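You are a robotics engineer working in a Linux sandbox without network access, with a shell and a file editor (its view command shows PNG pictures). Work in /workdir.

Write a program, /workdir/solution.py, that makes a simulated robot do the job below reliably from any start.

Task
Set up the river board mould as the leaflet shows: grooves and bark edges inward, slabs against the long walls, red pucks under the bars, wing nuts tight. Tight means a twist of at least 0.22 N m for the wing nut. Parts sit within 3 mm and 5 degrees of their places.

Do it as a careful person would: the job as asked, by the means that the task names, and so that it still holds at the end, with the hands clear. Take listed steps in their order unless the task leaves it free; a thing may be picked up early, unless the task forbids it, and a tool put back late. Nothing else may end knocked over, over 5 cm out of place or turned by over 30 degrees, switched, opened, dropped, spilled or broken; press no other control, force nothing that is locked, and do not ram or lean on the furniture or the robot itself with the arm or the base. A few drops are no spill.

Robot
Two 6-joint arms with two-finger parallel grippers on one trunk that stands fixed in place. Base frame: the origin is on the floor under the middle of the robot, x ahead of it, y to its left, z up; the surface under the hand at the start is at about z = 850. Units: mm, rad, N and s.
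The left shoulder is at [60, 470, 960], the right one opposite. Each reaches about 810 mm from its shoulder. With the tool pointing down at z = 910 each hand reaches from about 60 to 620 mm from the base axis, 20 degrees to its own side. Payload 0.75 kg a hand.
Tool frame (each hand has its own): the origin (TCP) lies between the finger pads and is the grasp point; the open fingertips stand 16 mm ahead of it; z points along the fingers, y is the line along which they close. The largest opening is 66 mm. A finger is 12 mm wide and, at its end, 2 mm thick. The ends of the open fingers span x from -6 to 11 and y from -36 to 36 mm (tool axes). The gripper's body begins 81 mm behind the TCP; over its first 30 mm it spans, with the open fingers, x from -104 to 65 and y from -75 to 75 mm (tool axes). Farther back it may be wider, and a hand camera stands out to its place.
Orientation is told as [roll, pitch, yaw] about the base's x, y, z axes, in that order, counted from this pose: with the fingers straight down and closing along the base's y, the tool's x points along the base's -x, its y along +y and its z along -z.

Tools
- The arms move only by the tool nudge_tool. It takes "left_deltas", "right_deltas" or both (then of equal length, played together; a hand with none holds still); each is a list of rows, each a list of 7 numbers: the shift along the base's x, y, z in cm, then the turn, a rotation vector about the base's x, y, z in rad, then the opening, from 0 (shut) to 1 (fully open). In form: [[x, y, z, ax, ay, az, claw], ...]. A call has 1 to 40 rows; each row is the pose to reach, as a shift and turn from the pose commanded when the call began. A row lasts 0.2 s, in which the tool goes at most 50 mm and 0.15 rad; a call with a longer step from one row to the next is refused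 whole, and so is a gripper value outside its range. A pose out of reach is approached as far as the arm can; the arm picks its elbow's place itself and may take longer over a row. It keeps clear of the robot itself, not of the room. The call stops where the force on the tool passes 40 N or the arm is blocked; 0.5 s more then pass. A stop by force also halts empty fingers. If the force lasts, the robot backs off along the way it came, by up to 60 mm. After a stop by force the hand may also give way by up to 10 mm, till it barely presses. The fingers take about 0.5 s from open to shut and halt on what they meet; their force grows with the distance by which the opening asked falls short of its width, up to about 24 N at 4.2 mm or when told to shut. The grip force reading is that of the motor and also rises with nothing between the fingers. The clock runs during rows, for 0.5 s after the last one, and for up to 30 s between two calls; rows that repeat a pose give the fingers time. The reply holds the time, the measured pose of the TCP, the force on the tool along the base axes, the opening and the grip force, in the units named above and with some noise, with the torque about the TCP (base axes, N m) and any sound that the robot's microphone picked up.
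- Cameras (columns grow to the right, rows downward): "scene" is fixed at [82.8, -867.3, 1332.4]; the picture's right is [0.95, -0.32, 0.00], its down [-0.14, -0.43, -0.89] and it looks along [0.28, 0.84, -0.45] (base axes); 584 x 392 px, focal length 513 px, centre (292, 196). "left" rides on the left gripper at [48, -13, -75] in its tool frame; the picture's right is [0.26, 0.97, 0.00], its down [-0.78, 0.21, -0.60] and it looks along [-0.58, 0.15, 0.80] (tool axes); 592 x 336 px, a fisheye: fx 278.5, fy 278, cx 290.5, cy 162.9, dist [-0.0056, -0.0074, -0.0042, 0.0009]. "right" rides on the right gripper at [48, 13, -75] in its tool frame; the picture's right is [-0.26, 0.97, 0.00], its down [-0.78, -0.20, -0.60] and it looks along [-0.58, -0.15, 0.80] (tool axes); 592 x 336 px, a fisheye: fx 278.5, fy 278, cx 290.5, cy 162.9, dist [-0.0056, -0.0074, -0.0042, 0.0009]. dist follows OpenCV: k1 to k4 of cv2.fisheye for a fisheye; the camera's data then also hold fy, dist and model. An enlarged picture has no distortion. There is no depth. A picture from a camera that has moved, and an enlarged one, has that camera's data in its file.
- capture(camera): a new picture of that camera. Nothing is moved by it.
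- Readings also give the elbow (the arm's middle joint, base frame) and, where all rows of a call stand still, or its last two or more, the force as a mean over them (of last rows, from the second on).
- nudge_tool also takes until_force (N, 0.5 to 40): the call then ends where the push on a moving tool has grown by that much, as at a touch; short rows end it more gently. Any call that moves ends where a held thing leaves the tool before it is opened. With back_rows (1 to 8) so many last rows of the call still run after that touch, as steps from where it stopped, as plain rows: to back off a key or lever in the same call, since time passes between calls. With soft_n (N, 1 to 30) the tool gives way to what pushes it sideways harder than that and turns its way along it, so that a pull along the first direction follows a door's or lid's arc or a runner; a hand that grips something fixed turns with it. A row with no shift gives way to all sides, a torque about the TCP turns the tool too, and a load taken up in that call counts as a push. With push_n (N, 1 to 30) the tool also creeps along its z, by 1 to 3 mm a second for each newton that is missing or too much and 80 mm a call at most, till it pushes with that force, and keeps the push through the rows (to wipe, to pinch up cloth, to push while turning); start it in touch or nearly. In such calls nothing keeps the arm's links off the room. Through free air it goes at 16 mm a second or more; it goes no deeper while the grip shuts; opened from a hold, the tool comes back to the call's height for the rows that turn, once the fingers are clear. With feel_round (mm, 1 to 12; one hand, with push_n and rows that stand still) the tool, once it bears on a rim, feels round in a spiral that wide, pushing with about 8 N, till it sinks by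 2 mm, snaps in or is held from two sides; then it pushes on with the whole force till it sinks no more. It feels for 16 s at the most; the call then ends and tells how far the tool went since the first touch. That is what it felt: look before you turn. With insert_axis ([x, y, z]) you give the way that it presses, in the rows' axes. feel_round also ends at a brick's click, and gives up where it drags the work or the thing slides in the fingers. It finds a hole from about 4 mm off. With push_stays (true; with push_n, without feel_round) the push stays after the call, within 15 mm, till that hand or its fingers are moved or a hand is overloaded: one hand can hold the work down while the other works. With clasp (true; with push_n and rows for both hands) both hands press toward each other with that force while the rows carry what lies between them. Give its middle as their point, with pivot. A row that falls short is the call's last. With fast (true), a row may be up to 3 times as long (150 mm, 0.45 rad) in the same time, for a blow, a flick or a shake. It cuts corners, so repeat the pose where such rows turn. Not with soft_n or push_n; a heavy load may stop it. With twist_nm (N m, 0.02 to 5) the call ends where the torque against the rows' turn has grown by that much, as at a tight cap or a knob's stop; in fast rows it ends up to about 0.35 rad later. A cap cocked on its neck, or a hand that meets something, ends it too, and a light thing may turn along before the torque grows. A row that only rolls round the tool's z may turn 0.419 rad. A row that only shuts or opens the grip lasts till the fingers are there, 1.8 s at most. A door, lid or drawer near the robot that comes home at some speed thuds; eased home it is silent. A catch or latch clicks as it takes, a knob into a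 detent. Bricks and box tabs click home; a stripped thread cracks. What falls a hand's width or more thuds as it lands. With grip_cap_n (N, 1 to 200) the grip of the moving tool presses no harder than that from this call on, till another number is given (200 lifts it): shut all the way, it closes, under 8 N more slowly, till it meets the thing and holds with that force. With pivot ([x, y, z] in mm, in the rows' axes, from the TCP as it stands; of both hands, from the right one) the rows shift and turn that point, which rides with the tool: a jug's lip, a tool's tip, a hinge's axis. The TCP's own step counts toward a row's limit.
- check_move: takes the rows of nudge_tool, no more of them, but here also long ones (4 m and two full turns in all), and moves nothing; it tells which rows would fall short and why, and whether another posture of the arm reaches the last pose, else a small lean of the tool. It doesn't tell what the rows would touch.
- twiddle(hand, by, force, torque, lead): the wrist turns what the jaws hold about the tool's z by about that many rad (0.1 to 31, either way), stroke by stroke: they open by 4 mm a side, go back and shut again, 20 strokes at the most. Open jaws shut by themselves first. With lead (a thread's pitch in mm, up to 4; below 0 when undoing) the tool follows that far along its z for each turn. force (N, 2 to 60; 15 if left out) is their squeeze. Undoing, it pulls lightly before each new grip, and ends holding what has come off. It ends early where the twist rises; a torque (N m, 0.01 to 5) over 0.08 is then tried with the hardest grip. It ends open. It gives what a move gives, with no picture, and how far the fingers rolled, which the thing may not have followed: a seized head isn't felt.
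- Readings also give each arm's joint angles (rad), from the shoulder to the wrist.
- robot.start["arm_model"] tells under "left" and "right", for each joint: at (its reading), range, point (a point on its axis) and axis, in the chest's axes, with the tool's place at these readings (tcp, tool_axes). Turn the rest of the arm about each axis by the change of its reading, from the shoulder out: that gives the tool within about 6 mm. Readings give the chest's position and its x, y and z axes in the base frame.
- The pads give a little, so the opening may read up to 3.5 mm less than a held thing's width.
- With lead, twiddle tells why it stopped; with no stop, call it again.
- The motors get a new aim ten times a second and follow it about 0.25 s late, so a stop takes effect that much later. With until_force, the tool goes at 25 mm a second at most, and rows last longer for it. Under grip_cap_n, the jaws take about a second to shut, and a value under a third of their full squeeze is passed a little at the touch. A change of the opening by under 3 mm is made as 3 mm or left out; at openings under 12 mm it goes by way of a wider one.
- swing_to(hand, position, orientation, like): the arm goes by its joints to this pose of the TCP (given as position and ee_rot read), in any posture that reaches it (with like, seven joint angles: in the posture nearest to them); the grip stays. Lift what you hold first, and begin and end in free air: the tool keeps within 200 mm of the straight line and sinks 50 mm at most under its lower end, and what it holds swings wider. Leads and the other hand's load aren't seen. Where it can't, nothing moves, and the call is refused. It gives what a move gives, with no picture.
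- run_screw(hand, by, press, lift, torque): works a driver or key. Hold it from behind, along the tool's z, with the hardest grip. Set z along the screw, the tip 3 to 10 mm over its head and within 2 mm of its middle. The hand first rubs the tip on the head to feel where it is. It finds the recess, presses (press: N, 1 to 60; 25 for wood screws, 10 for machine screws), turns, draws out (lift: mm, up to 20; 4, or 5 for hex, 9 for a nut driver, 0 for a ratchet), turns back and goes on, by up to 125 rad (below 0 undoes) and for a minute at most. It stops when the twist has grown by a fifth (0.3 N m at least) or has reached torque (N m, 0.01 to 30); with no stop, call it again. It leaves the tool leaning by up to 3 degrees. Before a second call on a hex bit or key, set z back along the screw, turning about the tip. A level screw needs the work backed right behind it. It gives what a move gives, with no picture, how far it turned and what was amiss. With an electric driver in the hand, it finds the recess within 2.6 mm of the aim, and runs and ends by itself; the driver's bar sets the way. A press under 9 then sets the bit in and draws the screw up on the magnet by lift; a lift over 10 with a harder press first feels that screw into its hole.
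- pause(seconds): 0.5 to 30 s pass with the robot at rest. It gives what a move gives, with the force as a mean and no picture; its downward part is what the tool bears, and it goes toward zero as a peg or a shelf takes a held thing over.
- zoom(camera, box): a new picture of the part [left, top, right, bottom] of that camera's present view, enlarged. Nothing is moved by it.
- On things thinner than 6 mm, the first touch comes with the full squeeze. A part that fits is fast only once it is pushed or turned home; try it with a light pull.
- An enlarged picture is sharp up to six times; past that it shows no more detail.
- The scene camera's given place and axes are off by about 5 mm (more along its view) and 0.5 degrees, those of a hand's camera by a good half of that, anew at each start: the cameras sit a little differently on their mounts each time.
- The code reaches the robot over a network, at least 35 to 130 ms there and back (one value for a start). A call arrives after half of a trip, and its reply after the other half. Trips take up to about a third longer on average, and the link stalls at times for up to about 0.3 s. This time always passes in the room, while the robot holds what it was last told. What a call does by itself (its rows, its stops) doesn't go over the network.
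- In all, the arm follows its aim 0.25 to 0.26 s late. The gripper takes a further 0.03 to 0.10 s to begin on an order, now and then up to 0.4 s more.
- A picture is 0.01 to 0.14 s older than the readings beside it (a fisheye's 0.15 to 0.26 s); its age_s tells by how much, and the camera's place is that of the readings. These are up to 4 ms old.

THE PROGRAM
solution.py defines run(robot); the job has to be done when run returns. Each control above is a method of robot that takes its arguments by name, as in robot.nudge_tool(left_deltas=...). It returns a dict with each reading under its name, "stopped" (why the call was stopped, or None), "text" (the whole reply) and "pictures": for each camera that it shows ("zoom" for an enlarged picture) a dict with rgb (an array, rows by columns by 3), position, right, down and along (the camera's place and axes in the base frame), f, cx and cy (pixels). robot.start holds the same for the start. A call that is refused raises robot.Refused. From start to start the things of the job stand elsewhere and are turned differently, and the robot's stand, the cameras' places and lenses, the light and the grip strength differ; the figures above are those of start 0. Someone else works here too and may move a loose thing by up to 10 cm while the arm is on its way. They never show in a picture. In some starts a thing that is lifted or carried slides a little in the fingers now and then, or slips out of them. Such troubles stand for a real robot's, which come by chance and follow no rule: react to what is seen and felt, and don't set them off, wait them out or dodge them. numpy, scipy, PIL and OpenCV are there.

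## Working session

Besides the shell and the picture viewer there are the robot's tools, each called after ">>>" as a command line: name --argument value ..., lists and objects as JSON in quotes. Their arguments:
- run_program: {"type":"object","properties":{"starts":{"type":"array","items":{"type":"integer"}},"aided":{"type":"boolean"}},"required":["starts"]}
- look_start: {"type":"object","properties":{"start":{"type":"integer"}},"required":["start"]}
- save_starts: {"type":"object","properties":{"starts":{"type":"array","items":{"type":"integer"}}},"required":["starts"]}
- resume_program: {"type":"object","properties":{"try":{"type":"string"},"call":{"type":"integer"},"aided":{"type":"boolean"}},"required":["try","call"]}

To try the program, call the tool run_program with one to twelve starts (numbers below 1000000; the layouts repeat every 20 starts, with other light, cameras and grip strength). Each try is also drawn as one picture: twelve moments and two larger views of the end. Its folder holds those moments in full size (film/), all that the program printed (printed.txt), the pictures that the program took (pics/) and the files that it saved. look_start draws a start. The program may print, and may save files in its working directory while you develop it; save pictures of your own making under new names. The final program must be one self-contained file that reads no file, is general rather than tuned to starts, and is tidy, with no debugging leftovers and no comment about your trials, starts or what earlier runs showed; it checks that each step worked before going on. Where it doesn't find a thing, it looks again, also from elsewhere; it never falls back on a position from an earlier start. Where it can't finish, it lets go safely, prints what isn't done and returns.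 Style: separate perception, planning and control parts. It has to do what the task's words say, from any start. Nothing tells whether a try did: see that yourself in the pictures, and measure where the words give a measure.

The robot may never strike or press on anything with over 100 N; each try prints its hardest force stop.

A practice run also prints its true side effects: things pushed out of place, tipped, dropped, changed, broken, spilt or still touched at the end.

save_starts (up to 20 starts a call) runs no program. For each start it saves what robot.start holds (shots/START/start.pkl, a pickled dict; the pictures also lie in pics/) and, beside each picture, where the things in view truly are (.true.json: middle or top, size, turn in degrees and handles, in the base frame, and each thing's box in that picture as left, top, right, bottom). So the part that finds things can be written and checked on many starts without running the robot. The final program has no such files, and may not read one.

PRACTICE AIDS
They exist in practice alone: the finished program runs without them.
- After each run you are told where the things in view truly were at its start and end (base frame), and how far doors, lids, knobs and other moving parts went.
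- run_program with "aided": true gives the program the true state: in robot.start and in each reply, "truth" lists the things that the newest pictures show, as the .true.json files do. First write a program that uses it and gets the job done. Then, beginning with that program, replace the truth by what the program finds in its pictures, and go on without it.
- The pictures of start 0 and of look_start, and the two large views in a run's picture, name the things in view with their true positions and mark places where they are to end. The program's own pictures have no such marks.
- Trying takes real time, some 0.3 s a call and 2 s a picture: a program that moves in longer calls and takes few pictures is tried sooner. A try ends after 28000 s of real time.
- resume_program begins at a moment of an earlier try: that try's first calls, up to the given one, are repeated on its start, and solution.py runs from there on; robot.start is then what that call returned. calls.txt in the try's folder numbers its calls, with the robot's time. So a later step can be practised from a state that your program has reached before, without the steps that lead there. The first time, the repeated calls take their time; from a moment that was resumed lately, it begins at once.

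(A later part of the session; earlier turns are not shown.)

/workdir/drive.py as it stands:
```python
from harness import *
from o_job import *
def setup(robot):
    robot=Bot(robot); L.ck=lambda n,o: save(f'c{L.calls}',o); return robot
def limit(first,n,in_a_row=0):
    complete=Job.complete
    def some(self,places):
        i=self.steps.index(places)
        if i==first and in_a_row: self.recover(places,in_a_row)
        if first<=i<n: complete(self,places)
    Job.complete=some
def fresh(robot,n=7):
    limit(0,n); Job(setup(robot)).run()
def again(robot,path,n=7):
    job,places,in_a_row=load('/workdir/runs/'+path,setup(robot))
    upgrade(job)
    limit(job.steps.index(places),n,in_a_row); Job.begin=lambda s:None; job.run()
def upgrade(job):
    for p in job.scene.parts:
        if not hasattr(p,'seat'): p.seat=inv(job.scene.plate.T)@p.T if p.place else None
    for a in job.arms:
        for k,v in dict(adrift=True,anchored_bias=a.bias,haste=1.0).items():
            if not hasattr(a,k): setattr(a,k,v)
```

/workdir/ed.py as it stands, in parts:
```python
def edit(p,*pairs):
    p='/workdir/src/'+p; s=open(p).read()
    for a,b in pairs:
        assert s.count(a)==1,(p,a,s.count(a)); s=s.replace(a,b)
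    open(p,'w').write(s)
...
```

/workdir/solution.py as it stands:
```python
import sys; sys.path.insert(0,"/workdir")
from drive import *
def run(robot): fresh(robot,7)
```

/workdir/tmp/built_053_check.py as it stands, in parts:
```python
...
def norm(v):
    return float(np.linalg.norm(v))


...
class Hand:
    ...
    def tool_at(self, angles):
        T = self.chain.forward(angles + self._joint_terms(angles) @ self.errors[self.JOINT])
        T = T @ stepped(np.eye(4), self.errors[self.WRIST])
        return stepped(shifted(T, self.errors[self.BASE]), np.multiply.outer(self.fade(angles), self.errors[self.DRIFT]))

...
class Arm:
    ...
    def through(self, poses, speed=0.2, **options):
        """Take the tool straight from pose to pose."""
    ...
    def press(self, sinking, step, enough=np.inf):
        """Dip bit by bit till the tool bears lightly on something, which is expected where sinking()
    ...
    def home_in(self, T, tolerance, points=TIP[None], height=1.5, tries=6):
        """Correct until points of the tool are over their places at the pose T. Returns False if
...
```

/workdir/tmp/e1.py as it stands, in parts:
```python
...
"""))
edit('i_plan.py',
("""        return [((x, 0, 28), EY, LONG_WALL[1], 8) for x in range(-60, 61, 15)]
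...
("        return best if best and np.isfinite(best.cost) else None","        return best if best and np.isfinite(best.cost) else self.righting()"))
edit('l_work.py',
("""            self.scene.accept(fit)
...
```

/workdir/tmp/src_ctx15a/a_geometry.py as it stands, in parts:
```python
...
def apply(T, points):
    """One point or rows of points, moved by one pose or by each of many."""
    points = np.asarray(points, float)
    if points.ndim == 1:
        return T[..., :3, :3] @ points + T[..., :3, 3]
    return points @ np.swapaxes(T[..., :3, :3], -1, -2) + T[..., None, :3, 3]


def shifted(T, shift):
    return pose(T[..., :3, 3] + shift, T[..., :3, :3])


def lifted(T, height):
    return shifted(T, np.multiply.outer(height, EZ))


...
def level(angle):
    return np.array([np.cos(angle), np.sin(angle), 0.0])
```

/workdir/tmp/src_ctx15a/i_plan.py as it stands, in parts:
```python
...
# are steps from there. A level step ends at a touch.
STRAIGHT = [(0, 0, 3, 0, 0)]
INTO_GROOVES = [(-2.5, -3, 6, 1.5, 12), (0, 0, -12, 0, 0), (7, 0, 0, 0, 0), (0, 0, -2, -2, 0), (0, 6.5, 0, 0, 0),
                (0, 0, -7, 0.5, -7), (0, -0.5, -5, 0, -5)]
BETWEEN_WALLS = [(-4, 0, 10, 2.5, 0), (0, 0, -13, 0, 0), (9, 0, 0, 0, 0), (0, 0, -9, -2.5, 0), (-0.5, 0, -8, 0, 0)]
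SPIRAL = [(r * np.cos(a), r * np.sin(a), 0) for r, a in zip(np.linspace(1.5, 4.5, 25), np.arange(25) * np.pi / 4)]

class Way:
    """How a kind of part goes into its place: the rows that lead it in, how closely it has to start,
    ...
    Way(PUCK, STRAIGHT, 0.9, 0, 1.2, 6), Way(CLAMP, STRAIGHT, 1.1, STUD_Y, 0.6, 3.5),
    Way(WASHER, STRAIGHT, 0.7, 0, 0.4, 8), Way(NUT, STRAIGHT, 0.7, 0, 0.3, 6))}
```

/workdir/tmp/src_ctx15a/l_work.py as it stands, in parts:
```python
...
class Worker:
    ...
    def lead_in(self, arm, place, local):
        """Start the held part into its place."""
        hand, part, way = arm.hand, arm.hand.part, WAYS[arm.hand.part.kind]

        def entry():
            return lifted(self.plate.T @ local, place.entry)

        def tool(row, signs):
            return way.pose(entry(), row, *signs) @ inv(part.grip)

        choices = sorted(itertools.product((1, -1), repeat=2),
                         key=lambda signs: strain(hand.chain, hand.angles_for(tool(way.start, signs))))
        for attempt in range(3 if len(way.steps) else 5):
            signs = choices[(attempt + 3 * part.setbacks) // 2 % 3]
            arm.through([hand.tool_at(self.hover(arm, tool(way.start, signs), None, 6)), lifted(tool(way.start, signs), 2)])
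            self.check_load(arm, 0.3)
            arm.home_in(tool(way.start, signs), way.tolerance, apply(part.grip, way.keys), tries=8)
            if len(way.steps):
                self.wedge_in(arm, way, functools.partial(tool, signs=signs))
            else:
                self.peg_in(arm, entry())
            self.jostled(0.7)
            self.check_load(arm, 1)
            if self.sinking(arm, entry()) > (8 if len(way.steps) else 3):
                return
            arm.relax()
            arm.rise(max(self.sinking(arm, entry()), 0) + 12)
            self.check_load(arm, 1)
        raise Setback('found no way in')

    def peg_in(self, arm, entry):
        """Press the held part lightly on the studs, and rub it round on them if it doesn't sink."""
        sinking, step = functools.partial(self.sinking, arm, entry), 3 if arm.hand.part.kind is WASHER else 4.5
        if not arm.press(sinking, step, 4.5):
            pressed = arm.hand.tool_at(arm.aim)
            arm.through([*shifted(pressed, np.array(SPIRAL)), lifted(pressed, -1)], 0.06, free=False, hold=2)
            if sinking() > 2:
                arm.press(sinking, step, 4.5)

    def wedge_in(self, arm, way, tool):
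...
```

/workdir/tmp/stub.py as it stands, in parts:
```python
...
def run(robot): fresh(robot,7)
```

```bash
cd /workdir; cp tmp/built_053.py solution.py; ./lg runs/055_start126 | awk '/=== move washer/{f=1} /=== move wing/{f=0} f' | cut -c1-170 | head -230
```

```text
[537 976s] === move washer right place 0.6 [-0. 0. 1.] lean 10
[540 984s] fit right [0.88 211.] [-0.16 0.16 -0.09 0. 0.01 0.01] [washer 0.91]
[540 984s] saw washer 0.91 [0.15 -0.17 -0. -0. 0. -0.]
[540 984s] home 0 [-0.36 1.38 -7.37] 0.2
[541 986s] home 1 [-0.44 -0.03 0.81] 0.2
[542 988s] home 0 [0.48 -0.38 -0.47] 0.1
[543 989s] shut 22.8 23.7 skew 0.1
[545 991s] fit right [0.81 211.] [-0.01 0. 0. 0. -0. -0.] [washer 0.74]
[545 991s] saw washer 0.74 [0.78 0.71 -0.31 -0.22 -0.11 0.02]
[545 991s] release cost 0.4215110464997148
[547 996s] fit right [0.73 365.] [0.1 0.24 -0.01 0.03 -0.03 0.05] [plate 0.41, LW 0.25, bar 0.77, EW 0.32, washer 0.72]
[547 996s] saw washer 0.72 [0.13 0.32 -0.22 -0.19 -0.41 0.05]
[548 996s] fit right [0.85 580.] [0.16 -0.02 0.11 0.02 0.04 -0.02] [plate 0.86, LW 0.94, LW 0.86, bar 0.91, walnut 0.86, ash 0.65, EW 0.61, washer 0.79]
[548 996s] mould 0.81
[550 999s] fit right [0.8 393.] [0.08 0.05 0.08 0. 0.04 0.02] [plate 0.52, LW 0.99, bar 0.88, washer 0.64]
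[550 999s] slips [0.68 0.48 0.6 0.18 0.46 0.13 0.14 0.11 0.11 0.24 0.13 0.68 0.22 0.24 0.15 0.17]
[550 999s] fit right [0.8 391.] [0.08 0.05 0.08 0. 0.04 0.02] [plate 0.52, LW 0.99, bar 0.88, washer 0.68]
[550 999s] fit right [0.78 410.] [0.27 0.07 0.45 0.06 0.1 0.06] [plate 0.52, LW 0.99, bar 0.86, washer 0.68]
[550 999s] saw washer 0.64 [0.16 0.12 0.16 0.04 0.04 0.03]
[550 999s] home 0 [-0.06 -0.95 -4.76 -0.06 -0.95 -4.76] 0.6
[551 1001s] home 1 [0.47 -0.12 -2.07 0.47 -0.12 -2.07] 0.3
[552 1002s] home 2 [0.36 -0.02 -0.08 0.36 -0.02 -0.08] 0.1
[552 1002s] misses [0.36 -0.02 -3.08 0.36 -0.02 -3.08]
[553 1003s] misses [0.21 0.03 2.61 0.21 0.03 2.61]
[554 1004s] misses [0.37 0.37 7.12 0.37 0.37 7.12]
[555 1004s] fit right [0.75 395.] [0.07 0.03 0.07 0. 0.04 0.] [plate 0.39, LW 0.97, bar 0.72, washer 0.64]
[555 1004s] slips [0.69 0.52 0.62 0.27 0.53 0.18 0.1 0.14 0.08 0.32 0.26 0.69 0.23 0.23 0.11 0.16]
[555 1004s] fit right [0.76 394.] [0.04 0.03 0.07 0. 0.02 0.] [plate 0.35, LW 0.97, bar 0.81, washer 0.66]
[555 1004s] fit right [0.76 389.] [0.28 0.17 0.21 0.04 0.11 0.02] [plate 0.48, LW 0.97, bar 0.70, washer 0.72]
[555 1004s] saw washer 0.64 [0.09 0.18 0.28 -0.25 -0.61 0.01]
[555 1004s] misses [0.16 -0.13 6.84 0.16 -0.13 6.84]
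[557 1007s] misses [-0.38 -0.4 -0.21 -0.38 -0.4 -0.21]
[557 1007s] misses [-0.38 -0.4 -0.21 -0.38 -0.4 -0.21]
[561 1012s] fit right [0.79 444.] [0.06 -0.01 0.01 -0. 0.02 -0.01] [plate 0.64, LW 0.99, bar 0.81, washer 0.79]
[561 1012s] saw washer 0.79 [-0.27 0.26 0.01 -0. -0. 0.01]
[561 1012s] placed [-0.16 -0.13 0.01 0. -0. -0.1]
[561 1012s] CK c561 call 561
[561 1012s] === move washer right place 0.9 [-0. -0. 1.] lean 20
[563 1016s] fit right [0.94 169.] [-0.04 0.06 -0.01 0.01 -0. -0.] [washer 0.88]
[563 1016s] saw washer 0.88 [0.07 -0.18 -0. -0. 0. 0.02]
[563 1016s] home 0 [-0.4 -1.09 -10.93] 0.1
[564 1018s] home 1 [-0.12 -0.1 -0.63] 0.1
[565 1020s] home 0 [-0.11 0.08 -0.14] 0.2
[566 1021s] shut 22.8 23.7 skew 0.1
[568 1023s] fit right [0.85 183.] [0.03 -0.01 0. -0. -0. 0.] [washer 0.75]
[568 1023s] saw washer 0.75 [0.64 -0.07 0.09 -0.13 -0.28 0.06]
[568 1023s] release cost 0.6276451056195391
[571 1036s] fit right [0.82 325.] [-0.16 0.01 -0.01 0.02 0.01 0.02] [plate 0.17, bar 0.78, washer 0.76]
[571 1036s] saw washer 0.78 [-0.28 -0.02 0.37 -0.5 1.02 0.02]
[572 1036s] fit right [0.78 652.] [0.06 0.09 0.12 -0.02 0.06 0.01] [plate 0.56, LW 0.83, LW 0.88, bar 0.63, walnut 0.77, ash 0.96, EW 0.87, washer 0.69]
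[572 1036s] mould 0.79
[574 1038s] fit right [0.79 275.] [-0.05 -0.09 0.04 -0. -0.01 0.] [washer 0.76]
[574 1038s] saw washer 0.76 [-0.09 -0.12 -0.02 -0.41 0.8 0.]
[574 1038s] home 0 [-1.52 1.17 -2.87 -1.52 1.17 -2.87] 0.7
[575 1040s] home 1 [-0.62 -1.04 3.11 -0.62 -1.04 3.11] 0.2
[576 1041s] home 2 [0.41 -0.39 3.19 0.41 -0.39 3.19] 0.3
[577 1043s] home 3 [-0.07 0.05 3.36 -0.07 0.05 3.36] 0.3
[578 1044s] home 4 [-0.29 -0.26 2.83 -0.29 -0.26 2.83] 0.2
[579 1045s] home 5 [-0.37 -0.55 2.42 -0.37 -0.55 2.42] 0.1
[580 1046s] home 6 [-0.04 -0.07 2.32 -0.04 -0.07 2.32] 0.2
[581 1048s] home 7 [0.04 0.02 1.66 0.04 0.02 1.66] 0.2
[581 1048s] misses [0.04 0.02 -1.34 0.04 0.02 -1.34]
[582 1049s] misses [-0.14 -0.34 -1.44 -0.14 -0.34 -1.44]
[583 1050s] misses [0.16 0.07 -0.43 0.16 0.07 -0.43]
[584 1051s] misses [0.35 0.04 0.55 0.35 0.04 0.55]
[585 1052s] misses [0.08 0.71 3.84 0.08 0.71 3.84]
[586 1054s] misses [-0.07 0.67 6.02 -0.07 0.67 6.02]
[587 1054s] fit right [0.75 270.] [-0.03 0. 0.05 0. -0.01 -0.] [plate 0.64, washer 0.81]
[587 1054s] saw washer 0.81 [-0.05 -0.03 -0.09 -0.65 1.08 0.]
[587 1054s] misses [0.14 0.72 6.11 0.14 0.72 6.11]
[589 1056s] misses [-0.19 -0.9 -1.48 -0.19 -0.9 -1.48]
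[589 1056s] misses [-0.19 -0.9 -1.48 -0.19 -0.9 -1.48]
[593 1060s] fit right [0.84 302.] [0.01 -0.01 0.06 -0. -0.01 -0.] [plate 0.68, bar 0.99, washer 0.81]
[593 1060s] saw washer 0.81 [-0.18 0.16 -0.02 -0. -0. 0.02]
[593 1060s] placed [0.02 -0.09 -0.02 0. -0. 0.11]
[593 1060s] CK c593 call 593
[593 1060s] === move washer right place 2.4 [0. -0. 1.] lean 35
[595 1066s] fit right [0.87 224.] [0.04 0.05 -0.01 0. -0.01 -0.] [washer 0.89]
[595 1066s] saw washer 0.89 [-0.42 0.07 0.01 0. 0. 0.04]
[595 1066s] home 0 [-1. -0.54 -13.13] 0.4
[596 1068s] home 1 [0.36 0.25 -1.19] 0.3
[597 1070s] home 0 [-0.37 0. -0.73] 0.2
[598 1071s] shut 22.8 23.7 skew 0.1
[600 1073s] fit right [0.81 233.] [-0. 0.09 -0.02 -0. -0. 0.01] [washer 0.74]
[600 1073s] saw washer 0.74 [0.03 -0.23 0.2 -0.57 -0.22 0.13]
[600 1073s] release cost 1.6883450385193532
[602 1080s] fit right [0.67 412.] [0.2 0.01 0.27 0.03 0.01 -0.03] [plate 0.53, LW 0.70, bar 0.47, washer 0.85]
[602 1080s] saw washer 0.85 [0.15 -0.05 0.1 0.45 -0.13 -0.]
[603 1080s] fit right [0.73 656.] [0.07 -0.05 0.04 0.01 0.03 -0.01] [plate 0.63, LW 0.87, bar 0.79, walnut 0.64, ash 0.71, EW 0.57, washer 0.81]
[603 1080s] mould 0.7
[605 1084s] fit right [0.73 352.] [-0. -0.16 0.13 0.01 0. 0.01] [LW 0.81, bar 0.74, washer 0.74]
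[605 1084s] saw washer 0.75 [-0.03 -0.17 0.13 0.04 0.05 0.01]
[605 1084s] home 0 [0.13 0.42 -10.12 0.13 0.42 -10.12] 0.6
[606 1085s] home 1 [0.79 -1.19 3.28 0.79 -1.19 3.28] 0.2
[607 1086s] home 2 [-0.24 0.71 6.39 -0.24 0.71 6.39] 0.6
[608 1088s] home 3 [0.34 0.31 4.6 0.34 0.31 4.6] 0.5
[609 1089s] home 4 [-0.32 0.28 3.54 -0.32 0.28 3.54] 0.4
[610 1090s] home 5 [0.22 0.52 3.5 0.22 0.52 3.5] 0.5
[611 1092s] home 6 [-0.86 -1. 0.6 -0.86 -1. 0.6] 0.2
[612 1093s] home 7 [0.03 0.35 5.25 0.03 0.35 5.25] 0.4
[613 1094s] misses [1.15 0.36 -0.81 1.15 0.36 -0.81]
[614 1095s] misses [0.76 0.03 -1.11 0.76 0.03 -1.11]
[615 1096s] misses [0.25 0.09 -1.14 0.25 0.09 -1.14]
[616 1098s] misses [0.48 0.02 -0.92 0.48 0.02 -0.92]
[617 1099s] misses [0.36 0.24 1.19 0.36 0.24 1.19]
[618 1100s] misses [0.38 0.03 1.97 0.38 0.03 1.97]
[619 1106s] misses [-0.34 -0.35 1.06 -0.34 -0.35 1.06]
[620 1106s] fit right [0.83 276.] [0.04 -0.07 0.15 0. -0. -0.] [LW 0.86, washer 0.76]
[620 1106s] saw washer 0.74 [0.57 0.68 0.28 -0.45 0.28 -0.01]
[620 1106s] misses [-1.55 -0.34 0.78 -1.55 -0.34 0.78]
[621 1107s] misses [-1.35 -0.33 0.7 -1.35 -0.33 0.7]
[623 1109s] fit right [0.69 366.] [0.03 -0.09 -0.11 -0.04 0.01 -0.01] [LW 0.59, bar 0.95, washer 0.70]
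[623 1109s] saw washer 0.7 [0.04 -0.12 -0.13 -0.12 0.12 -0.01]
[625 1110s] fit right [0.78 318.] [0.07 -0.03 0.14 0. -0. -0.01] [LW 0.84, bar 0.88, washer 0.78]
[625 1110s] saw washer 0.78 [0.09 -0.01 0.1 0.09 0.01 -0.01]
[625 1110s] home 0 [0.3 -0.79 3.51 0.3 -0.79 3.51] 0.3
[626 1112s] home 1 [0.34 0.31 -0.49 0.34 0.31 -0.49] 0.3
[626 1112s] misses [0.34 0.31 -3.49 0.34 0.31 -3.49]
[627 1113s] misses [-0.44 -0.24 -3.96 -0.44 -0.24 -3.96]
[628 1115s] misses [-0.48 -0.22 -2.03 -0.48 -0.22 -2.03]
[629 1116s] misses [-0.37 0.43 -0.4 -0.37 0.43 -0.4]
[630 1117s] misses [-0.48 0.14 0.8 -0.48 0.14 0.8]
[631 1118s] misses [-0.77 0.16 1.29 -0.77 0.16 1.29]
[632 1124s] misses [-0.78 0.61 3.96 -0.78 0.61 3.96]
[632 1124s] misses [-0.78 0.61 3.96 -0.78 0.61 3.96]
[633 1125s] misses [-0.53 1.21 8.53 -0.53 1.21 8.53]
[634 1125s] fit right [0.72 338.] [-0.03 0.02 0.17 -0.01 -0.01 0.] [plate 0.32, LW 1.00, bar 0.84, washer 0.78]
[634 1125s] saw washer 0.8 [-0.07 -0.1 0.1 0.32 -0.25 0.01]
[634 1125s] misses [-0.12 0.96 8.42 -0.12 0.96 8.42]
[636 1128s] misses [0.2 -0.35 0.19 0.2 -0.35 0.19]
[636 1128s] misses [0.2 -0.35 0.19 0.2 -0.35 0.19]
[640 1132s] fit right [0.72 438.] [-0.01 0. 0.18 -0.01 -0.01 -0.] [plate 0.35, LW 0.87, bar 0.91, EW 0.72, washer 0.68]
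[640 1132s] saw washer 0.68 [0.06 -0.04 -0.03 -0. -0. -0.01]
[640 1132s] placed [0.16 0.08 -0.03 0. -0. -0.]
[640 1132s] CK c640 call 640
[640 1132s] === move washer right stop 6.6 [0. -0. 1.] lean 25
[642 1139s] fit right [0.85 227.] [0.04 -0.12 0.06 -0.01 0. -0.02] [washer 0.88, nut 0.72]
[642 1139s] saw washer 0.88 [-0.37 -0.25 -0. 0. -0. 1.76]
[642 1139s] home 0 [-1.26 -0.17 -13.58] 0.6
[643 1140s] home 1 [0.05 0.49 -1.73] 0.1
[644 1142s] home 0 [-0.62 -0.01 -0.78] 0.3
[645 1143s] shut 22.4 23.7 skew 2.0
[647 1145s] fit right [0.82 218.] [-0.04 -0.01 0.01 -0. -0. -0.] [washer 0.84, nut 0.73]
[647 1145s] saw washer 0.84 [0.14 -0.17 0.4 0.11 -0.22 0.04]
[647 1145s] release cost 0.7202874247809037
[650 1159s] fit right [0.67 228.] [0.03 -0.02 0.12 0.01 0.01 -0.01] [washer 0.73]
[650 1159s] saw washer 0.73 [0.05 -0.08 0.07 -0.33 0.22 0.02]
[652 1160s] fit right [0.63 220.] [0.08 -0.01 -0.01 0.01 0.01 -0.] [washer 0.63]
[652 1160s] slips [0.6 0.66 0.64 0.5 0.42 0.15 0.1 0.13 0.11 0.28 0.23 0.6 0.33 0.28 0.12 0.08]
[652 1160s] fit right [0.64 222.] [0.07 0. -0.06 0. 0.01 0.] [washer 0.66]
[652 1160s] fit right [0.63 220.] [0.22 0. 0. 0.04 0. -0.01] [washer 0.62]
[652 1160s] saw washer 0.63 [0.16 0.03 0.04 -0.39 0.07 -0.]
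[652 1160s] home 0 [-0.71 -0.47 -5.42 -0.71 -0.47 -5.42] 0.5
[653 1162s] home 1 [-0.81 0.18 2.58 -0.81 0.18 2.58] 0.3
[654 1163s] home 2 [0.34 -0.16 3.09 0.34 -0.16 3.09] 0.4
[655 1165s] home 3 [-0.96 0.02 2.28 -0.96 0.02 2.28] 0.1
[656 1166s] home 4 [-0. 0.02 2.34 -0. 0.02 2.34] 0.2
[657 1167s] home 5 [0.09 0.24 1.8 0.09 0.24 1.8] 0.3
[659 1169s] misses [-0.51 -1.19 -1.47 -0.51 -1.19 -1.47]
[659 1169s] misses [-0.51 -1.19 -1.47 -0.51 -1.19 -1.47]
[663 1173s] fit right [0.65 230.] [0.02 -0.01 0.08 0.01 -0. 0.01] [walnut 0.82, washer 0.57]
[663 1173s] fit right [0.7 230.] [0.12 -0.03 0.18 0.04 0. 0.03] [walnut 0.82, washer 0.76]
[663 1173s] saw washer 0.76 [-0.24 0.24 -0. 0. 0. 4.5]
[663 1173s] placed [-1.21 -0.39 -0. 0. 0. 4.64]
[663 1173s] CK c663 call 663
[663 1173s] === move washer left place 0.9 [-0. -0. 1.] lean 5
[666 1184s] fit left [0.74 234.] [0. -0.02 0.08 0.01 0.01 0.01] [washer 0.73]
[666 1184s] saw washer 0.73 [-0.19 0.26 -0.06 -0. 0. -0.1]
[666 1184s] home 0 [-0.18 0.26 -10.56] 0.3
[667 1185s] home 1 [-0.81 1. -1.18] 0.4
[668 1187s] home 0 [-0.98 0.31 -0.94] 0.3
[670 1189s] shut 22.1 23.7 skew 0.1
[672 1191s] fit left [0.73 222.] [-0.02 0. -0.02 0. 0. -0.] [washer 0.70]
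[672 1191s] saw washer 0.7 [1.63 0.01 0.1 -0.19 1.31 0.01]
[672 1191s] release cost 0.15935296484837588
[675 1202s] fit left [0.76 453.] [-0.05 0.02 0.15 -0.02 -0. -0.01] [plate 0.67, LW 0.53, bar 0.62, washer 0.66]
[675 1202s] slips [0.62 0.55 0.61 0.15 0.42 0.11 0.41 0.14 0.12 0.4 0.22 0.62 0.32 0.28 0.05 0.08]
[675 1202s] fit left [0.76 453.] [-0.05 0.02 0.15 -0.02 -0. -0.01] [plate 0.67, LW 0.53, bar 0.62, washer 0.59]
[675 1202s] fit left [0.77 455.] [-0.04 0.06 0.31 -0.04 0.01 -0.01] [plate 0.66, LW 0.52, bar 0.62, washer 0.65]
[675 1202s] saw washer 0.66 [-0.22 0.03 -0.12 0.21 0.03 -0.]
[676 1202s] fit left [0.77 916.] [-0.06 -0.1 -0.31 0.09 -0.04 -0.01] [plate 0.51, LW 0.94, bar 0.55, bar 0.78, ash 0.96, EW 0.54, washer 0.79]
[676 1202s] mould 0.71
[678 1206s] fit left [0.7 432.] [-0.16 -0.05 0.12 -0. 0.04 0.] [plate 0.33, LW 0.95, bar 0.63, washer 0.64]
[678 1206s] slips [0.61 0.52 0.55 0.16 0.44 0.13 0.39 0.13 0.09 0.36 0.12 0.61 0.33 0.3 0.14 0.1]
[678 1206s] fit left [0.71 431.] [-0.16 -0.05 0.12 -0. 0.04 0.] [plate 0.33, LW 0.95, bar 0.63, washer 0.65]
[678 1206s] fit left [0.73 433.] [0.06 -0.25 0.57 -0.02 0.16 -0.02] [plate 0.35, LW 0.95, bar 0.69, washer 0.65]
[678 1206s] saw washer 0.64 [-0.31 -0.19 0.21 0.03 0.42 -0.]
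[678 1206s] home 0 [0.96 -0.78 -0.35 0.96 -0.78 -0.35] 0.7
[679 1208s] home 1 [1.02 -0.77 0.84 1.02 -0.77 0.84] 0.4
[680 1209s] home 2 [-0.81 0.42 0.13 -0.81 0.42 0.13] 0.2
[681 1210s] home 3 [0.62 -1.14 0.22 0.62 -1.14 0.22] 0.4
[682 1212s] home 4 [0.53 -0.93 -0.06 0.53 -0.93 -0.06] 0.3
[683 1213s] home 5 [-0.65 0.16 1.26 -0.65 0.16 1.26] 0.1
[683 1213s] misses [-0.65 0.16 -1.74 -0.65 0.16 -1.74]
[684 1214s] misses [-0.7 0.2 -1.44 -0.7 0.2 -1.44]
[685 1215s] misses [0.33 -0.24 1.89 0.33 -0.24 1.89]
[686 1216s] misses [0.44 -0.26 4.08 0.44 -0.26 4.08]
[687 1218s] misses [0.41 0.05 8.39 0.41 0.05 8.39]
[688 1218s] fit left [0.7 410.] [0.02 0.02 0. -0.01 0.01 -0.] [plate 0.40, LW 0.98, bar 0.47, washer 0.69]
[688 1218s] saw washer 0.69 [-0.1 -0.01 0.11 0.13 0.59 -0.01]
[688 1218s] misses [0.42 0.09 8.28 0.42 0.09 8.28]
[690 1220s] misses [-0.26 0.3 -4.03 -0.26 0.3 -4.03]
[690 1220s] misses [-0.26 0.3 -4.03 -0.26 0.3 -4.03]
[691 1221s] misses [-0.22 0.41 0.04 -0.22 0.41 0.04]
[691 1221s] misses [-0.22 0.41 0.04 -0.22 0.41 0.04]
[695 1225s] fit left [0.74 469.] [0.02 0.02 0.03 -0.01 0.01 -0.] [plate 0.62, LW 0.49, bar 0.55, washer 0.77]
[695 1225s] saw washer 0.77 [0.13 -0.17 -0.03 -0. -0. 0.]
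[695 1225s] placed [0.13 0.13 -0.03 0. -0. -0.21]
[695 1225s] CK c695 call 695
[695 1225s] CK c695 call 695
[695 1225s] === move nut right place 0.4 [-0. 0. 6.5] lean 5
[698 1239s] fit right [0.71 234.] [0.08 -0.04 -0.02 -0. -0.01 -0.01] [nut 0.67]
[698 1239s] saw nut 0.67 [-0.14 -0.18 0.01 -0. 0. 0.53]
[698 1239s] home 0 [0.14 -1.09 -7.3] 0.6
[699 1240s] home 1 [-1.11 0.48 -1.6] 0.4
[700 1242s] home 0 [-0.77 -0.18 -1.24] 0.2
[701 1244s] shut 15.5 16.0 skew 0.2
[703 1246s] fit right [0.69 247.] [0.04 0.05 -0.07 0. -0.01 -0.01] [nut 0.75]
[703 1246s] saw nut 0.75 [-0.02 -0.03 0.24 1.32 -1.36 0.38]
[703 1246s] release cost 0.5592702265087067
[706 1260s] fit right [0.68 459.] [0.21 0.05 0.19 -0. -0.04 -0.01] [LW 0.68, bar 0.48, washer 0.79, nut 0.75]
[706 1260s] saw nut 0.75 [0.49 -0.02 0.1 0.08 -0.39 0.07]
[707 1260s] fit right [0.71 792.] [-0.04 0.06 0.03 -0. -0. 0.03] [LW 0.68, bar 0.50, walnut 0.45, EW 0.50, washer 0.67, nut 0.80]
[707 1260s] mould 0.53
[709 1263s] fit right [0.77 399.] [0.13 -0.01 0.12 -0. 0. -0.01] [bar 0.63, nut 0.76]
[709 1263s] saw nut 0.76 [0.24 -0.04 0.18 -0.04 -0.27 0.05]
[709 1263s] home 0 [0.59 0.3 -1.59 0.59 0.3 -1.59] 0.2
[710 1265s] home 1 [-1.15 -0.9 -0.98 -1.15 -0.9 -0.98] 0.4
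[711 1266s] home 2 [1.33 1.44 -0.66 1.33 1.44 -0.66] 0.4
[712 1267s] home 3 [-1.14 -0.84 -0.58 -1.14 -0.84 -0.58] 0.4
```

```bash
cd /workdir; cat lg; cat > tmp/pegstat.py <<'E'
import sys,re,subprocess,glob
import numpy as np
kind=sys.argv[1]
runs=sorted(sum([glob.glob(f'runs/{p}_*') for p in sys.argv[2:]],[]))
for r in runs:
    L=subprocess.run(['./lg',r],capture_output=True,text=True).stdout.splitlines()
    on=False;seq=[];homes=[]
    for l in L:
        if '=== move' in l:
            on = f'move {kind}' in l and 'place' in l; head=l.split('===')[1][6:]; homes=[];seq=[];state=0; continue
        if not on: continue
        m=re.match(r'\[(\d+) (\d+)s\] (\w+) (.*)',l)
        if not m: continue
        c,t,w,rest=int(m[1]),int(m[2]),m[3],m[4]
        nums=[float(x) for x in re.findall(r'-?\d+\.?\d*',rest)]
        if w=='mould': state=1
        if state and w=='home':
            if nums[0]==0: homes=[];seq=[]
            homes.append(nums[1:4]); state=2; tl=t
        elif state==2 and w=='misses':
            seq.append(('S' if t-tl>=4 else '')+f'{nums[2]:.1f}'); 
            if len(seq)==1: first=nums[:2]
            lat=np.hypot(*nums[:2]); tl=t
        elif state==2 and w=='saw':
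            print(r[5:].replace('start',''),head.split()[1][0],head.split()[-1],f'n{len(homes)} zmax {max(h[2] for h in homes):.1f} lat {np.hypot(*first):.1f}|',' '.join(seq),f'| moved {np.linalg.norm(nums[1:4]):.1f} {np.linalg.norm(nums[4:6]):.0f}deg')
            state=1
E
python3 tmp/pegstat.py washer 040 043 055 > tmp/peg_w.txt; wc -l tmp/peg_w.txt; grep S tmp/peg_w.txt; echo; grep -v S tmp/peg_w.txt | head -40
```

```text
#!/bin/bash
# show the log of the newest (or given) run, compactly
d=${1:-$(ls -d /workdir/runs/*|tail -1)}; echo $d
grep -v "${2:-NOPE}" $d/log.txt | sed 's/  */ /g; s/\[ /[/g; s/ \]/]/g; s/ [0-9]*r\]/]/; s/long wall/LW/g; s/end wall/EW/g; s/wing nut/nut/g; s/ slab//g' | tr -d "'" | cut -c1-200
101 tmp/peg_w.txt
040_49 r 10 n4 zmax 1.7 lat 0.5| -4.0 2.3 2.8 S5.7 5.7 | moved 0.1 1deg
040_49 r 40 n8 zmax 3.1 lat 0.8| -0.3 0.3 S3.4 3.4 6.4 | moved 1.6 1deg
040_53 r 40 n6 zmax 10.2 lat 0.8| -4.3 -4.2 -0.3 0.3 S0.8 | moved 1.3 2deg
040_53 r 40 n3 zmax 1.9 lat 0.8| -2.1 -2.3 -1.0 -0.5 S-0.4 | moved 0.0 0deg
040_53 r 40 n6 zmax 3.5 lat 0.5| -2.8 -2.3 -2.0 0.5 4.2 4.2 S9.3 9.3 | moved 0.3 1deg
040_54 r 25 n3 zmax 1.6 lat 0.2| -1.4 1.9 2.6 S1.2 | moved 0.6 0deg
040_54 r 40 n8 zmax 3.8 lat 0.7| -2.5 -0.9 1.3 1.3 S6.8 6.8 | moved 0.2 0deg
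040_55 r 40 n5 zmax -0.8 lat 0.4| -3.8 -0.2 0.3 S8.0 8.0 | moved 0.8 0deg
040_56 r 25 n5 zmax 2.3 lat 0.8| -1.6 -0.1 2.1 2.3 S4.6 4.6 | moved 0.3 1deg
040_56 r 40 n8 zmax 3.1 lat 0.7| 0.9 1.0 S4.1 4.1 8.1 | moved 0.0 1deg
040_61 r 15 n6 zmax 3.3 lat 0.9| -2.3 -1.6 2.5 2.6 S3.9 3.9 8.6 | moved 0.3 0deg
040_61 r 40 n3 zmax -0.6 lat 0.3| -3.6 1.9 1.9 S11.0 11.0 | moved 0.2 0deg
040_68 r 30 n6 zmax 4.5 lat 0.2| -3.2 0.9 0.9 S7.2 7.2 | moved 0.3 1deg
040_68 r 40 n6 zmax 5.7 lat 0.7| -2.1 -2.1 -1.7 -1.6 1.5 3.5 S4.7 4.7 | moved 0.0 1deg
040_70 r 20 n8 zmax 3.4 lat 0.9| -2.2 -0.4 0.2 S4.7 4.7 | moved 0.0 0deg
040_71 r 30 n6 zmax 4.7 lat 0.8| -1.2 -0.7 -0.6 3.5 3.3 S6.4 6.4 | moved 0.2 1deg
043_81 l 15 n4 zmax -0.9 lat 0.2| -3.9 -0.2 0.0 S11.4 11.4 | moved 0.2 1deg
043_82 r 10 n4 zmax 0.8 lat 0.3| -2.4 -0.7 -0.0 S4.2 4.2 5.4 | moved 0.1 0deg
043_82 r 10 n3 zmax -0.1 lat 0.5| -3.1 2.1 2.8 S9.0 9.0 | moved 0.6 1deg
043_82 r 20 n3 zmax 1.2 lat 0.5| -1.8 -0.1 0.2 S5.2 5.2 | moved 0.5 0deg
043_83 r 10 n3 zmax 0.5 lat 0.7| -3.6 0.2 0.7 S3.2 3.2 4.3 6.5 | moved 0.1 1deg
043_83 r 40 n5 zmax 1.7 lat 0.5| -3.1 0.2 0.2 S10.0 10.0 | moved 0.4 0deg
043_88 r 25 n8 zmax 4.3 lat 1.5| -3.9 -2.2 0.6 0.9 S2.5 2.5 6.9 | moved 0.5 1deg
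043_88 r 40 n4 zmax 3.9 lat 0.7| -2.6 -2.2 -2.2 1.1 1.2 S8.6 8.6 | moved 0.1 0deg
043_90 r 10 n2 zmax -1.1 lat 0.6| -4.1 3.9 4.5 S7.5 7.5 | moved 0.3 0deg
043_90 l 15 n6 zmax 1.7 lat 0.6| -1.3 0.0 0.1 S1.9 | moved 2.0 5deg
043_90 l 15 n6 zmax 3.6 lat 0.6| -3.7 -3.2 -1.9 0.9 1.2 S9.0 9.0 | moved 0.3 1deg
043_91 r 30 n7 zmax 3.9 lat 0.6| -3.0 -2.7 -2.6 -0.9 2.1 3.8 S5.6 5.6 | moved 0.1 1deg
043_95 r 10 n3 zmax 0.9 lat 0.1| -4.2 0.8 1.0 S7.8 7.8 | moved 0.3 0deg
043_95 r 40 n6 zmax 4.9 lat 0.9| -1.3 -0.4 -0.3 S-1.5 | moved 0.1 0deg
043_95 l 5 n4 zmax 4.1 lat 0.5| -2.7 -0.7 -0.4 S5.0 5.0 | moved 0.1 1deg
043_99 r 15 n7 zmax 3.5 lat 0.9| -1.7 -1.8 -1.2 0.4 0.7 S2.4 2.4 7.9 | moved 0.4 0deg
043_99 r 20 n5 zmax 8.6 lat 0.7| -3.6 -1.2 1.5 1.9 S5.2 5.2 | moved 0.4 1deg
055_126 r 35 n8 zmax 6.4 lat 1.2| -0.8 -1.1 -1.1 -0.9 1.2 2.0 S1.1 | moved 0.9 1deg
055_126 r 35 n2 zmax 3.5 lat 0.5| -3.5 -4.0 -2.0 -0.4 0.8 1.3 S4.0 4.0 8.5 | moved 0.2 0deg

040_49 r 15 n6 zmax 1.5 lat 0.4| -3.9 4.7 | moved 0.3 0deg
040_49 r 25 n4 zmax 1.7 lat 0.3| -1.9 -0.8 3.9 7.8 | moved 0.1 0deg
040_53 r 10 n4 zmax 0.8 lat 0.3| -2.4 1.0 6.3 | moved 0.8 8deg
040_53 r 10 n5 zmax 3.4 lat 0.4| -1.9 -3.0 -2.6 1.9 4.9 | moved 0.4 1deg
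040_53 r 25 n3 zmax -0.7 lat 0.8| -3.7 8.5 | moved 0.1 0deg
040_54 r 10 n5 zmax 3.5 lat 0.2| -2.3 -2.3 -0.3 3.4 4.3 6.8 | moved 0.1 1deg
040_54 r 10 n2 zmax 0.1 lat 0.7| -2.9 2.6 3.8 10.6 | moved 0.4 0deg
040_54 r 25 n1 zmax -0.4 lat 0.5| -3.4 -3.4 -3.4 -1.4 0.4 7.0 | moved 0.5 0deg
040_55 r 10 n8 zmax 1.6 lat 0.5| -2.3 0.4 2.2 8.9 | moved 0.2 0deg
040_55 r 20 n3 zmax 1.4 lat 0.6| -1.8 -0.5 7.2 | moved 0.2 0deg
040_56 r 10 n4 zmax 0.4 lat 0.2| -2.6 -1.7 2.7 6.2 | moved 0.2 0deg
040_56 r 10 n4 zmax 2.1 lat 0.5| -2.0 -2.0 0.3 2.0 3.3 9.1 | moved 1.5 2deg
040_58 r 10 n3 zmax 3.2 lat 0.7| -2.6 -2.0 0.3 3.4 5.0 | moved 0.7 2deg
040_58 r 10 n4 zmax -0.2 lat 0.6| -3.9 1.4 6.1 | moved 0.3 0deg
040_58 r 25 n7 zmax 3.3 lat 0.9| -1.0 -1.2 -1.2 0.4 3.0 5.9 | moved 0.2 0deg
040_58 r 40 n7 zmax 3.0 lat 0.8| -3.1 -2.4 1.1 4.5 6.2 | moved 0.1 0deg
040_61 l 25 n2 zmax -1.1 lat 0.4| -4.1 3.5 6.6 | moved 0.5 1deg
040_61 l 25 n3 zmax -1.6 lat 0.8| -4.6 0.9 4.1 9.9 | moved 0.3 1deg
040_68 r 10 n3 zmax -0.3 lat 0.3| -3.5 -0.7 4.6 | moved 0.2 2deg
040_68 l 10 n2 zmax -1.1 lat 0.5| -4.1 4.6 | moved 0.4 0deg
040_70 r 10 n2 zmax -1.1 lat 0.5| -4.1 -1.9 7.6 | moved 0.1 1deg
040_70 r 30 n2 zmax 2.0 lat 0.7| -4.0 0.6 3.7 7.0 | moved 0.2 1deg
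040_70 l 15 n6 zmax 3.4 lat 0.0| -3.9 -2.6 -1.0 6.7 | moved 0.8 2deg
040_71 r 10 n1 zmax -1.0 lat 0.5| -4.0 3.7 4.9 | moved 0.2 1deg
040_71 r 20 n5 zmax 3.8 lat 0.4| -1.8 -1.8 -0.8 0.6 4.5 | moved 0.3 1deg
040_71 l 15 n3 zmax -1.2 lat 0.3| -4.2 2.8 9.1 | moved 0.0 0deg
040_79 r 10 n3 zmax 2.1 lat 0.4| -3.7 -3.6 -0.3 1.1 7.1 | moved 0.1 1deg
040_79 r 10 n3 zmax -1.3 lat 0.4| -4.3 1.3 4.5 | moved 0.1 0deg
040_79 r 20 n3 zmax -0.7 lat 0.7| -3.7 3.4 8.8 | moved 0.6 2deg
040_79 r 40 n5 zmax -2.2 lat 0.5| -5.0 1.4 3.9 5.9 | moved 0.1 1deg
043_81 r 15 n4 zmax 1.7 lat 0.6| -1.5 -1.4 2.4 3.6 5.5 | moved 0.4 1deg
043_81 r 40 n7 zmax 4.8 lat 0.1| -3.1 -1.9 -1.6 2.7 9.3 | moved 0.1 1deg
043_81 l 25 n3 zmax -0.0 lat 0.7| -3.0 -0.5 4.5 | moved 0.1 1deg
043_82 r 40 n2 zmax 1.2 lat 0.6| -1.8 7.4 | moved 0.1 0deg
043_83 r 15 n6 zmax 1.7 lat 0.5| -2.6 -1.2 -0.2 3.0 9.1 | moved 0.2 0deg
043_83 r 25 n4 zmax 1.4 lat 0.8| -1.6 3.6 8.6 | moved 0.2 0deg
043_85 r 10 n2 zmax 1.6 lat 0.2| -1.4 -0.1 0.7 1.9 8.0 | moved 0.3 1deg
043_85 r 30 n3 zmax 1.6 lat 0.4| -1.4 -1.2 1.6 2.4 5.7 | moved 0.1 0deg
043_85 r 40 n3 zmax -1.0 lat 0.6| -4.0 0.4 3.6 7.5 | moved 0.1 0deg
043_85 l 5 n4 zmax 5.5 lat 0.3| -1.5 -1.2 0.6 1.8 3.3 9.3 | moved 1.1 1deg
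```

```bash
cd /workdir; python3 tmp/pegstat.py nut 040 043 055 > tmp/peg_n.txt; wc -l tmp/peg_n.txt; grep S tmp/peg_n.txt; echo; grep -v S tmp/peg_n.txt | head -24; cat src/n_nuts.py; cat replay.py
```

```text
501 tmp/peg_n.txt
040_49 r 25 n8 zmax 5.6 lat 1.1| 2.2 2.2 S-5.1 | moved 0.2 0deg
040_71 r 20 n4 zmax -0.4 lat 0.7| -3.5 0.9 1.2 S8.6 8.6 | moved 0.4 1deg
043_85 l 5 n3 zmax -0.3 lat 0.1| -3.5 2.1 2.5 S7.3 7.3 | moved 0.2 2deg

040_49 r 5 n3 zmax -0.6 lat 0.6| -3.6 0.3 5.2 | moved 0.2 0deg
040_49 r 5 n3 zmax -0.2 lat 0.6|  | moved 0.1 0deg
040_49 r 5 n2 zmax -0.4 lat 0.6|  | moved 0.3 0deg
040_49 r 10 n5 zmax 0.7 lat 0.3| -2.5 2.5 5.8 | moved 0.1 1deg
040_49 r 10 n2 zmax 3.7 lat 0.3|  | moved 0.3 0deg
040_49 r 10 n2 zmax -2.5 lat 0.3|  | moved 0.1 0deg
040_49 r 10 n2 zmax -2.4 lat 0.3|  | moved 0.2 0deg
040_49 r 10 n2 zmax -1.7 lat 0.3|  | moved 0.3 0deg
040_49 r 10 n3 zmax -3.2 lat 0.3|  | moved 0.6 0deg
040_49 r 10 n3 zmax 1.1 lat 0.3|  | moved 0.2 0deg
040_49 r 25 n6 zmax 3.0 lat 0.3| -3.4 -0.3 7.8 | moved 0.1 0deg
040_49 r 25 n2 zmax -0.8 lat 0.3|  | moved 0.1 0deg
040_49 r 25 n2 zmax -1.2 lat 0.3|  | moved 0.3 0deg
040_49 l 10 n6 zmax 1.4 lat 0.5| -2.1 3.4 8.6 | moved 0.3 0deg
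040_49 l 10 n2 zmax 3.4 lat 0.5|  | moved 0.2 0deg
040_49 l 10 n3 zmax -1.8 lat 0.5|  | moved 0.2 0deg
040_49 l 10 n2 zmax -1.3 lat 0.5|  | moved 0.3 0deg
040_49 l 10 n2 zmax -1.3 lat 0.5|  | moved 0.2 0deg
040_53 r 5 n7 zmax 2.8 lat 0.5| -3.2 1.7 7.3 | moved 0.1 0deg
040_53 r 5 n3 zmax -1.2 lat 0.5|  | moved 0.1 0deg
040_53 r 5 n3 zmax 4.3 lat 0.5|  | moved 0.1 0deg
040_53 r 10 n1 zmax -1.0 lat 0.7| -4.0 4.1 8.8 | moved 0.0 2deg
040_53 r 10 n3 zmax 5.2 lat 0.7|  | moved 0.2 0deg
040_53 r 10 n2 zmax -1.8 lat 0.7|  | moved 0.4 0deg
from m_refind import *
# ======================================================================================
# Control 5: running the wing nuts down, with the fingers as a fork round the hub
# ======================================================================================

PITCH, MOST_STROKES = 1.25, 24
TOUCH_TWIST, TIGHT_TWIST = 0.25, 0.55
FORK_GAP, FORK_CLEAR = 22.0, 53.0
FORK_POINT, NUT_POINT = np.array([0.0, 0.0, 9.0]), np.array([0.0, 0.0, 16.0])
STROKE_END, WINGS_FREE, WINGS_DRIVEN = 1.9, 0.15, 0.8


def wing_angle(hand, angles, nut):
    """By how much a nut's wings are behind the tool's x, for a tool that turns clockwise."""
    return wrap(heading(nut.T[:3, 0]) - heading(hand.tool_at(angles)[:3, 0]), np.pi)


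def fork_angles(hand, nut):
    """The joint angles at which a stroke on a nut starts, and their cost. The last joint's axis passes
    through the nut as steeply as it can, and the wings stand clear of the fingers."""
    leans, point = np.arange(0, 30, 1.0) * DEG, apply(nut.T, NUT_POINT)
    R = rot_z(heading(point - hand.chain.shoulder)) @ axis_turns(1, -leans) @ TOOL_DOWN
    angles = hand.angles_for(pose(point - R @ FORK_POINT, R))
    costs = strain(hand.chain, angles) + 25 * leans ** 2
    best = angles[costs.argmin()]
    best[5] = wrap(best[5] + WINGS_FREE - wing_angle(hand, best, nut) + 1.1, np.pi) - 1.1
    return best, costs.min()


class Screwing:
    """Half a turn at each stroke: the fingers close to a fork and roll, then open and roll back."""

    def __init__(self, worker, nut):
        self.worker, self.nut = worker, nut
        self.hand = min(worker.arms, key=lambda hand: fork_angles(hand, nut)[1])
        self.arm = worker.arms[self.hand]

    @property
    def start(self):
        return self.hand.tool_at(fork_angles(self.hand, self.nut)[0])

    @property
    def height(self):
        """How far the nut is over its seat."""
        return misplacement(self.worker.plate.T, self.nut, self.nut.place)[2]

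    def approach(self):
        worker, arm = self.worker, self.arm
        worker.travel(arm, worker.hover(arm, self.start, FORK_CLEAR, 15), FORK_CLEAR)
        if not worker.observe(arm, self.nut, 0.3):
            raise Lost(self.nut)
        arm.through([self.start])

    def pull(self):
        """Turn on in small steps till the twist at rest is well over what counts as tight."""
        for _ in range(14):
            if self.arm.twist > TIGHT_TWIST or self.hand.angles[5] > self.hand.chain.limits[1, 5] - 0.15:
                break
            self.arm.roll(0.08)
            trace('      pull', round(self.hand.angles[5], 3), round(self.arm.twist, 2))
        return self.arm.twist > TIGHT_TWIST

    def stroke(self):
        """Returns whether the stroke was held up, and whether the nut has come tight."""
        arm, hand, nut = self.arm, self.hand, self.nut
        miss = arm.misses(self.start, FORK_POINT)
        if norm(miss[:2]) > 2 or abs(miss[2]) > 3 or abs(wing_angle(hand, hand.angles, nut) - WINGS_FREE) > 0.3:
            arm.home_in(self.start, 1.5, FORK_POINT[None], 2.5, 3)
        driven_from = hand.angles[5] + WINGS_DRIVEN - wing_angle(hand, hand.angles, nut)
        arm.claw = FORK_GAP / FULL_OPENING
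        stopped = arm.roll(STROKE_END - hand.angles[5], 0.39 if self.height > 1.6 else 0.18, wait=2, twist_nm=TOUCH_TWIST)
        tight = stopped and self.height < 2 and self.pull()
        turn = max(hand.angles[5] - driven_from, 0)
        nut.T = lifted(nut.T @ pose(R=rot_z(-turn)), -min(turn * PITCH / (2 * np.pi), max(self.height, 0)))
        self.worker.scene.loosen(nut, spread([0, 0, 0.4], [0, 0, 8]))
        arm.claw = FORK_CLEAR / FULL_OPENING
        arm.roll(-0.4 if tight else fork_angles(hand, nut)[0][5] - hand.angles[5], wait=2, rest=2)
        trace('   stroke', stopped, tight, round(turn, 2), round(self.height, 2))
        return stopped, tight

    def run(self):
        self.approach()
        for _ in range(MOST_STROKES):
            stopped, tight = self.stroke()
            if stopped or not self.worker.observe(self.arm, self.nut, 0):
                self.arm.rise(45)
                self.worker.jostled(1)
                if not self.worker.observe(self.arm, self.nut, 0.3):
                    raise Lost(self.nut)
                self.nut.tight = tight and self.height < 1.2
                if self.nut.tight:
                    return
                self.approach()
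        raise Setback('a nut does not run down')
"""replay(run, ck, last) re-runs the job offline from a checkpoint with the recorded replies."""
import sys; sys.path.insert(0,'/workdir')
from drive import *
def replay(run,ck,last,log=False,snaps=False):
    bot=Replay(run,last); job,places,in_a_row=load(f'/workdir/runs/{run}/c{ck}.ck',bot); upgrade(job)
    os.makedirs('/workdir/tmp/w/snap',exist_ok=True); os.chdir('/workdir/tmp/w')
    L.out=sys.stdout if log else open(os.devnull,'w'); L.ck=lambda *a:None; L.rec=lambda a:None; L.snap=snap if snaps else (lambda *a,**k:None); L.t0=time.time()
    try:
        if in_a_row: job.recover(places,in_a_row)
        for p in job.steps[job.steps.index(places):]: job.complete(p)
    except Replay.End as e: print('END',e)
    return job
def harvest(run,ck,last,first=0):
    """Save the state before each observe call, to /workdir/tmp/obs/RUN_CALL.ck"""
    os.makedirs('/workdir/tmp/obs',exist_ok=True); old=Worker.observe
    def observe(self,*a,**k):
        if L.calls+1>=first: save(f'/workdir/tmp/obs/{run}_{L.calls+1}',(self,a,k))
        return old(self,*a,**k)
    Worker.observe=observe
    try: return replay(run,ck,last)
    finally: Worker.observe=old
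def reobserve(run,call,bot=None,log=True):
    os.makedirs('/workdir/tmp/w/snap',exist_ok=True); os.chdir('/workdir/tmp/w')
    L.out=sys.stdout if log else open(os.devnull,'w'); L.snap=snap; L.t0=time.time()
    w,a,k=load(f'/workdir/tmp/obs/{run}_{call}.ck',bot or Replay(run))
    return w,a,w.observe(*a,**k)
```

```bash
cd /workdir; cat > tmp/e16.py <<'E'
import sys; sys.path.insert(0,'/workdir')
from ed import *
edit('i_plan.py',
("STRAIGHT = [(0, 0, 3, 0, 0)]\n","STRAIGHT, FROM_HIGHER = [(0, 0, 3, 0, 0)], [(0, 0, 6, 0, 0)]\n"),
("SPIRAL = [(r * np.cos(a), r * np.sin(a), 0) for r, a in zip(np.linspace(1.5, 4.5, 25), np.arange(25) * np.pi / 4)]",
 "SPIRAL = np.array([r * level(a) for r, a in zip(np.linspace(1.5, 4.5, 25), np.arange(25) * np.pi / 4)])"),
("Way(WASHER, STRAIGHT, 0.7, 0, 0.4, 8)","Way(WASHER, FROM_HIGHER, 0.7, 0, 0.4, 8)"))
edit('l_work.py',
("""            arm.home_in(tool(way.start, signs), way.tolerance, apply(part.grip, way.keys), tries=8)
""","""            arm.home_in(tool(way.start, signs), way.tolerance, apply(part.grip, way.keys), 3 if part.kind is WASHER else 1.5, 8)
"""),
("self.peg_in(arm, entry())","self.peg_in(arm, entry(), attempt)"),
('''    def peg_in(self, arm, entry):
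        """Press the held part lightly on the studs, and rub it round on them if it doesn't sink."""
        sinking, step = functools.partial(self.sinking, arm, entry), 3 if arm.hand.part.kind is WASHER else 4.5
        if not arm.press(sinking, step, 4.5):
            pressed = arm.hand.tool_at(arm.aim)
            arm.through([*shifted(pressed, np.array(SPIRAL)), lifted(pressed, -1)], 0.06, free=False, hold=2)
            if sinking() > 2:
                arm.press(sinking, step, 4.5)
''','''    def peg_in(self, arm, entry, attempt):
        """Press the held part lightly on the studs, and rub it round on them if it doesn't sink. A washer is
        easily dragged out of the fingers, so it is rubbed a turn at a time and no wider than need be."""
        sinking, thin = functools.partial(self.sinking, arm, entry), arm.hand.part.kind is WASHER
        step, rubs = (3, np.array_split(SPIRAL, 3)[:2 + attempt // 2]) if thin else (4.5, [SPIRAL])
        if arm.press(sinking, step, 4.5):
            return
        pressed = arm.hand.tool_at(arm.aim)
        for rub in rubs:
            arm.through([*shifted(pressed, rub), lifted(pressed, -1)], 0.06, free=False, hold=2)
            if sinking() > 2:
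                arm.press(sinking, step, 4.5)
                return
'''))
E
python3 tmp/e16.py; grep -n "def level" -A4 src/a_geometry.py; grep -n "def shifted" -A6 src/a_geometry.py; cat drive.py | head -70
```

```text
100:def level(angle):
101-    return np.array([np.cos(angle), np.sin(angle), 0.0])
71:def shifted(T, shift):
72-    return pose(T[..., :3, 3] + shift, T[..., :3, :3])
73-
74-
75-def lifted(T, height):
76-    return shifted(T, np.multiply.outer(height, EZ))
77-
from harness import *
from o_job import *
def setup(robot):
    robot=Bot(robot); L.ck=lambda n,o: save(f'c{L.calls}',o); return robot
def limit(first,n,in_a_row=0):
    complete=Job.complete
    def some(self,places):
        i=self.steps.index(places)
        if i==first and in_a_row: self.recover(places,in_a_row)
        if first<=i<n: complete(self,places)
    Job.complete=some
def fresh(robot,n=7):
    limit(0,n); Job(setup(robot)).run()
def again(robot,path,n=7):
    job,places,in_a_row=load('/workdir/runs/'+path,setup(robot))
    upgrade(job)
    limit(job.steps.index(places),n,in_a_row); Job.begin=lambda s:None; job.run()
def upgrade(job):
    for p in job.scene.parts:
        if not hasattr(p,'seat'): p.seat=inv(job.scene.plate.T)@p.T if p.place else None
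    for a in job.arms:
        for k,v in dict(adrift=True,anchored_bias=a.bias,haste=1.0).items():
            if not hasattr(a,k): setattr(a,k,v)
```

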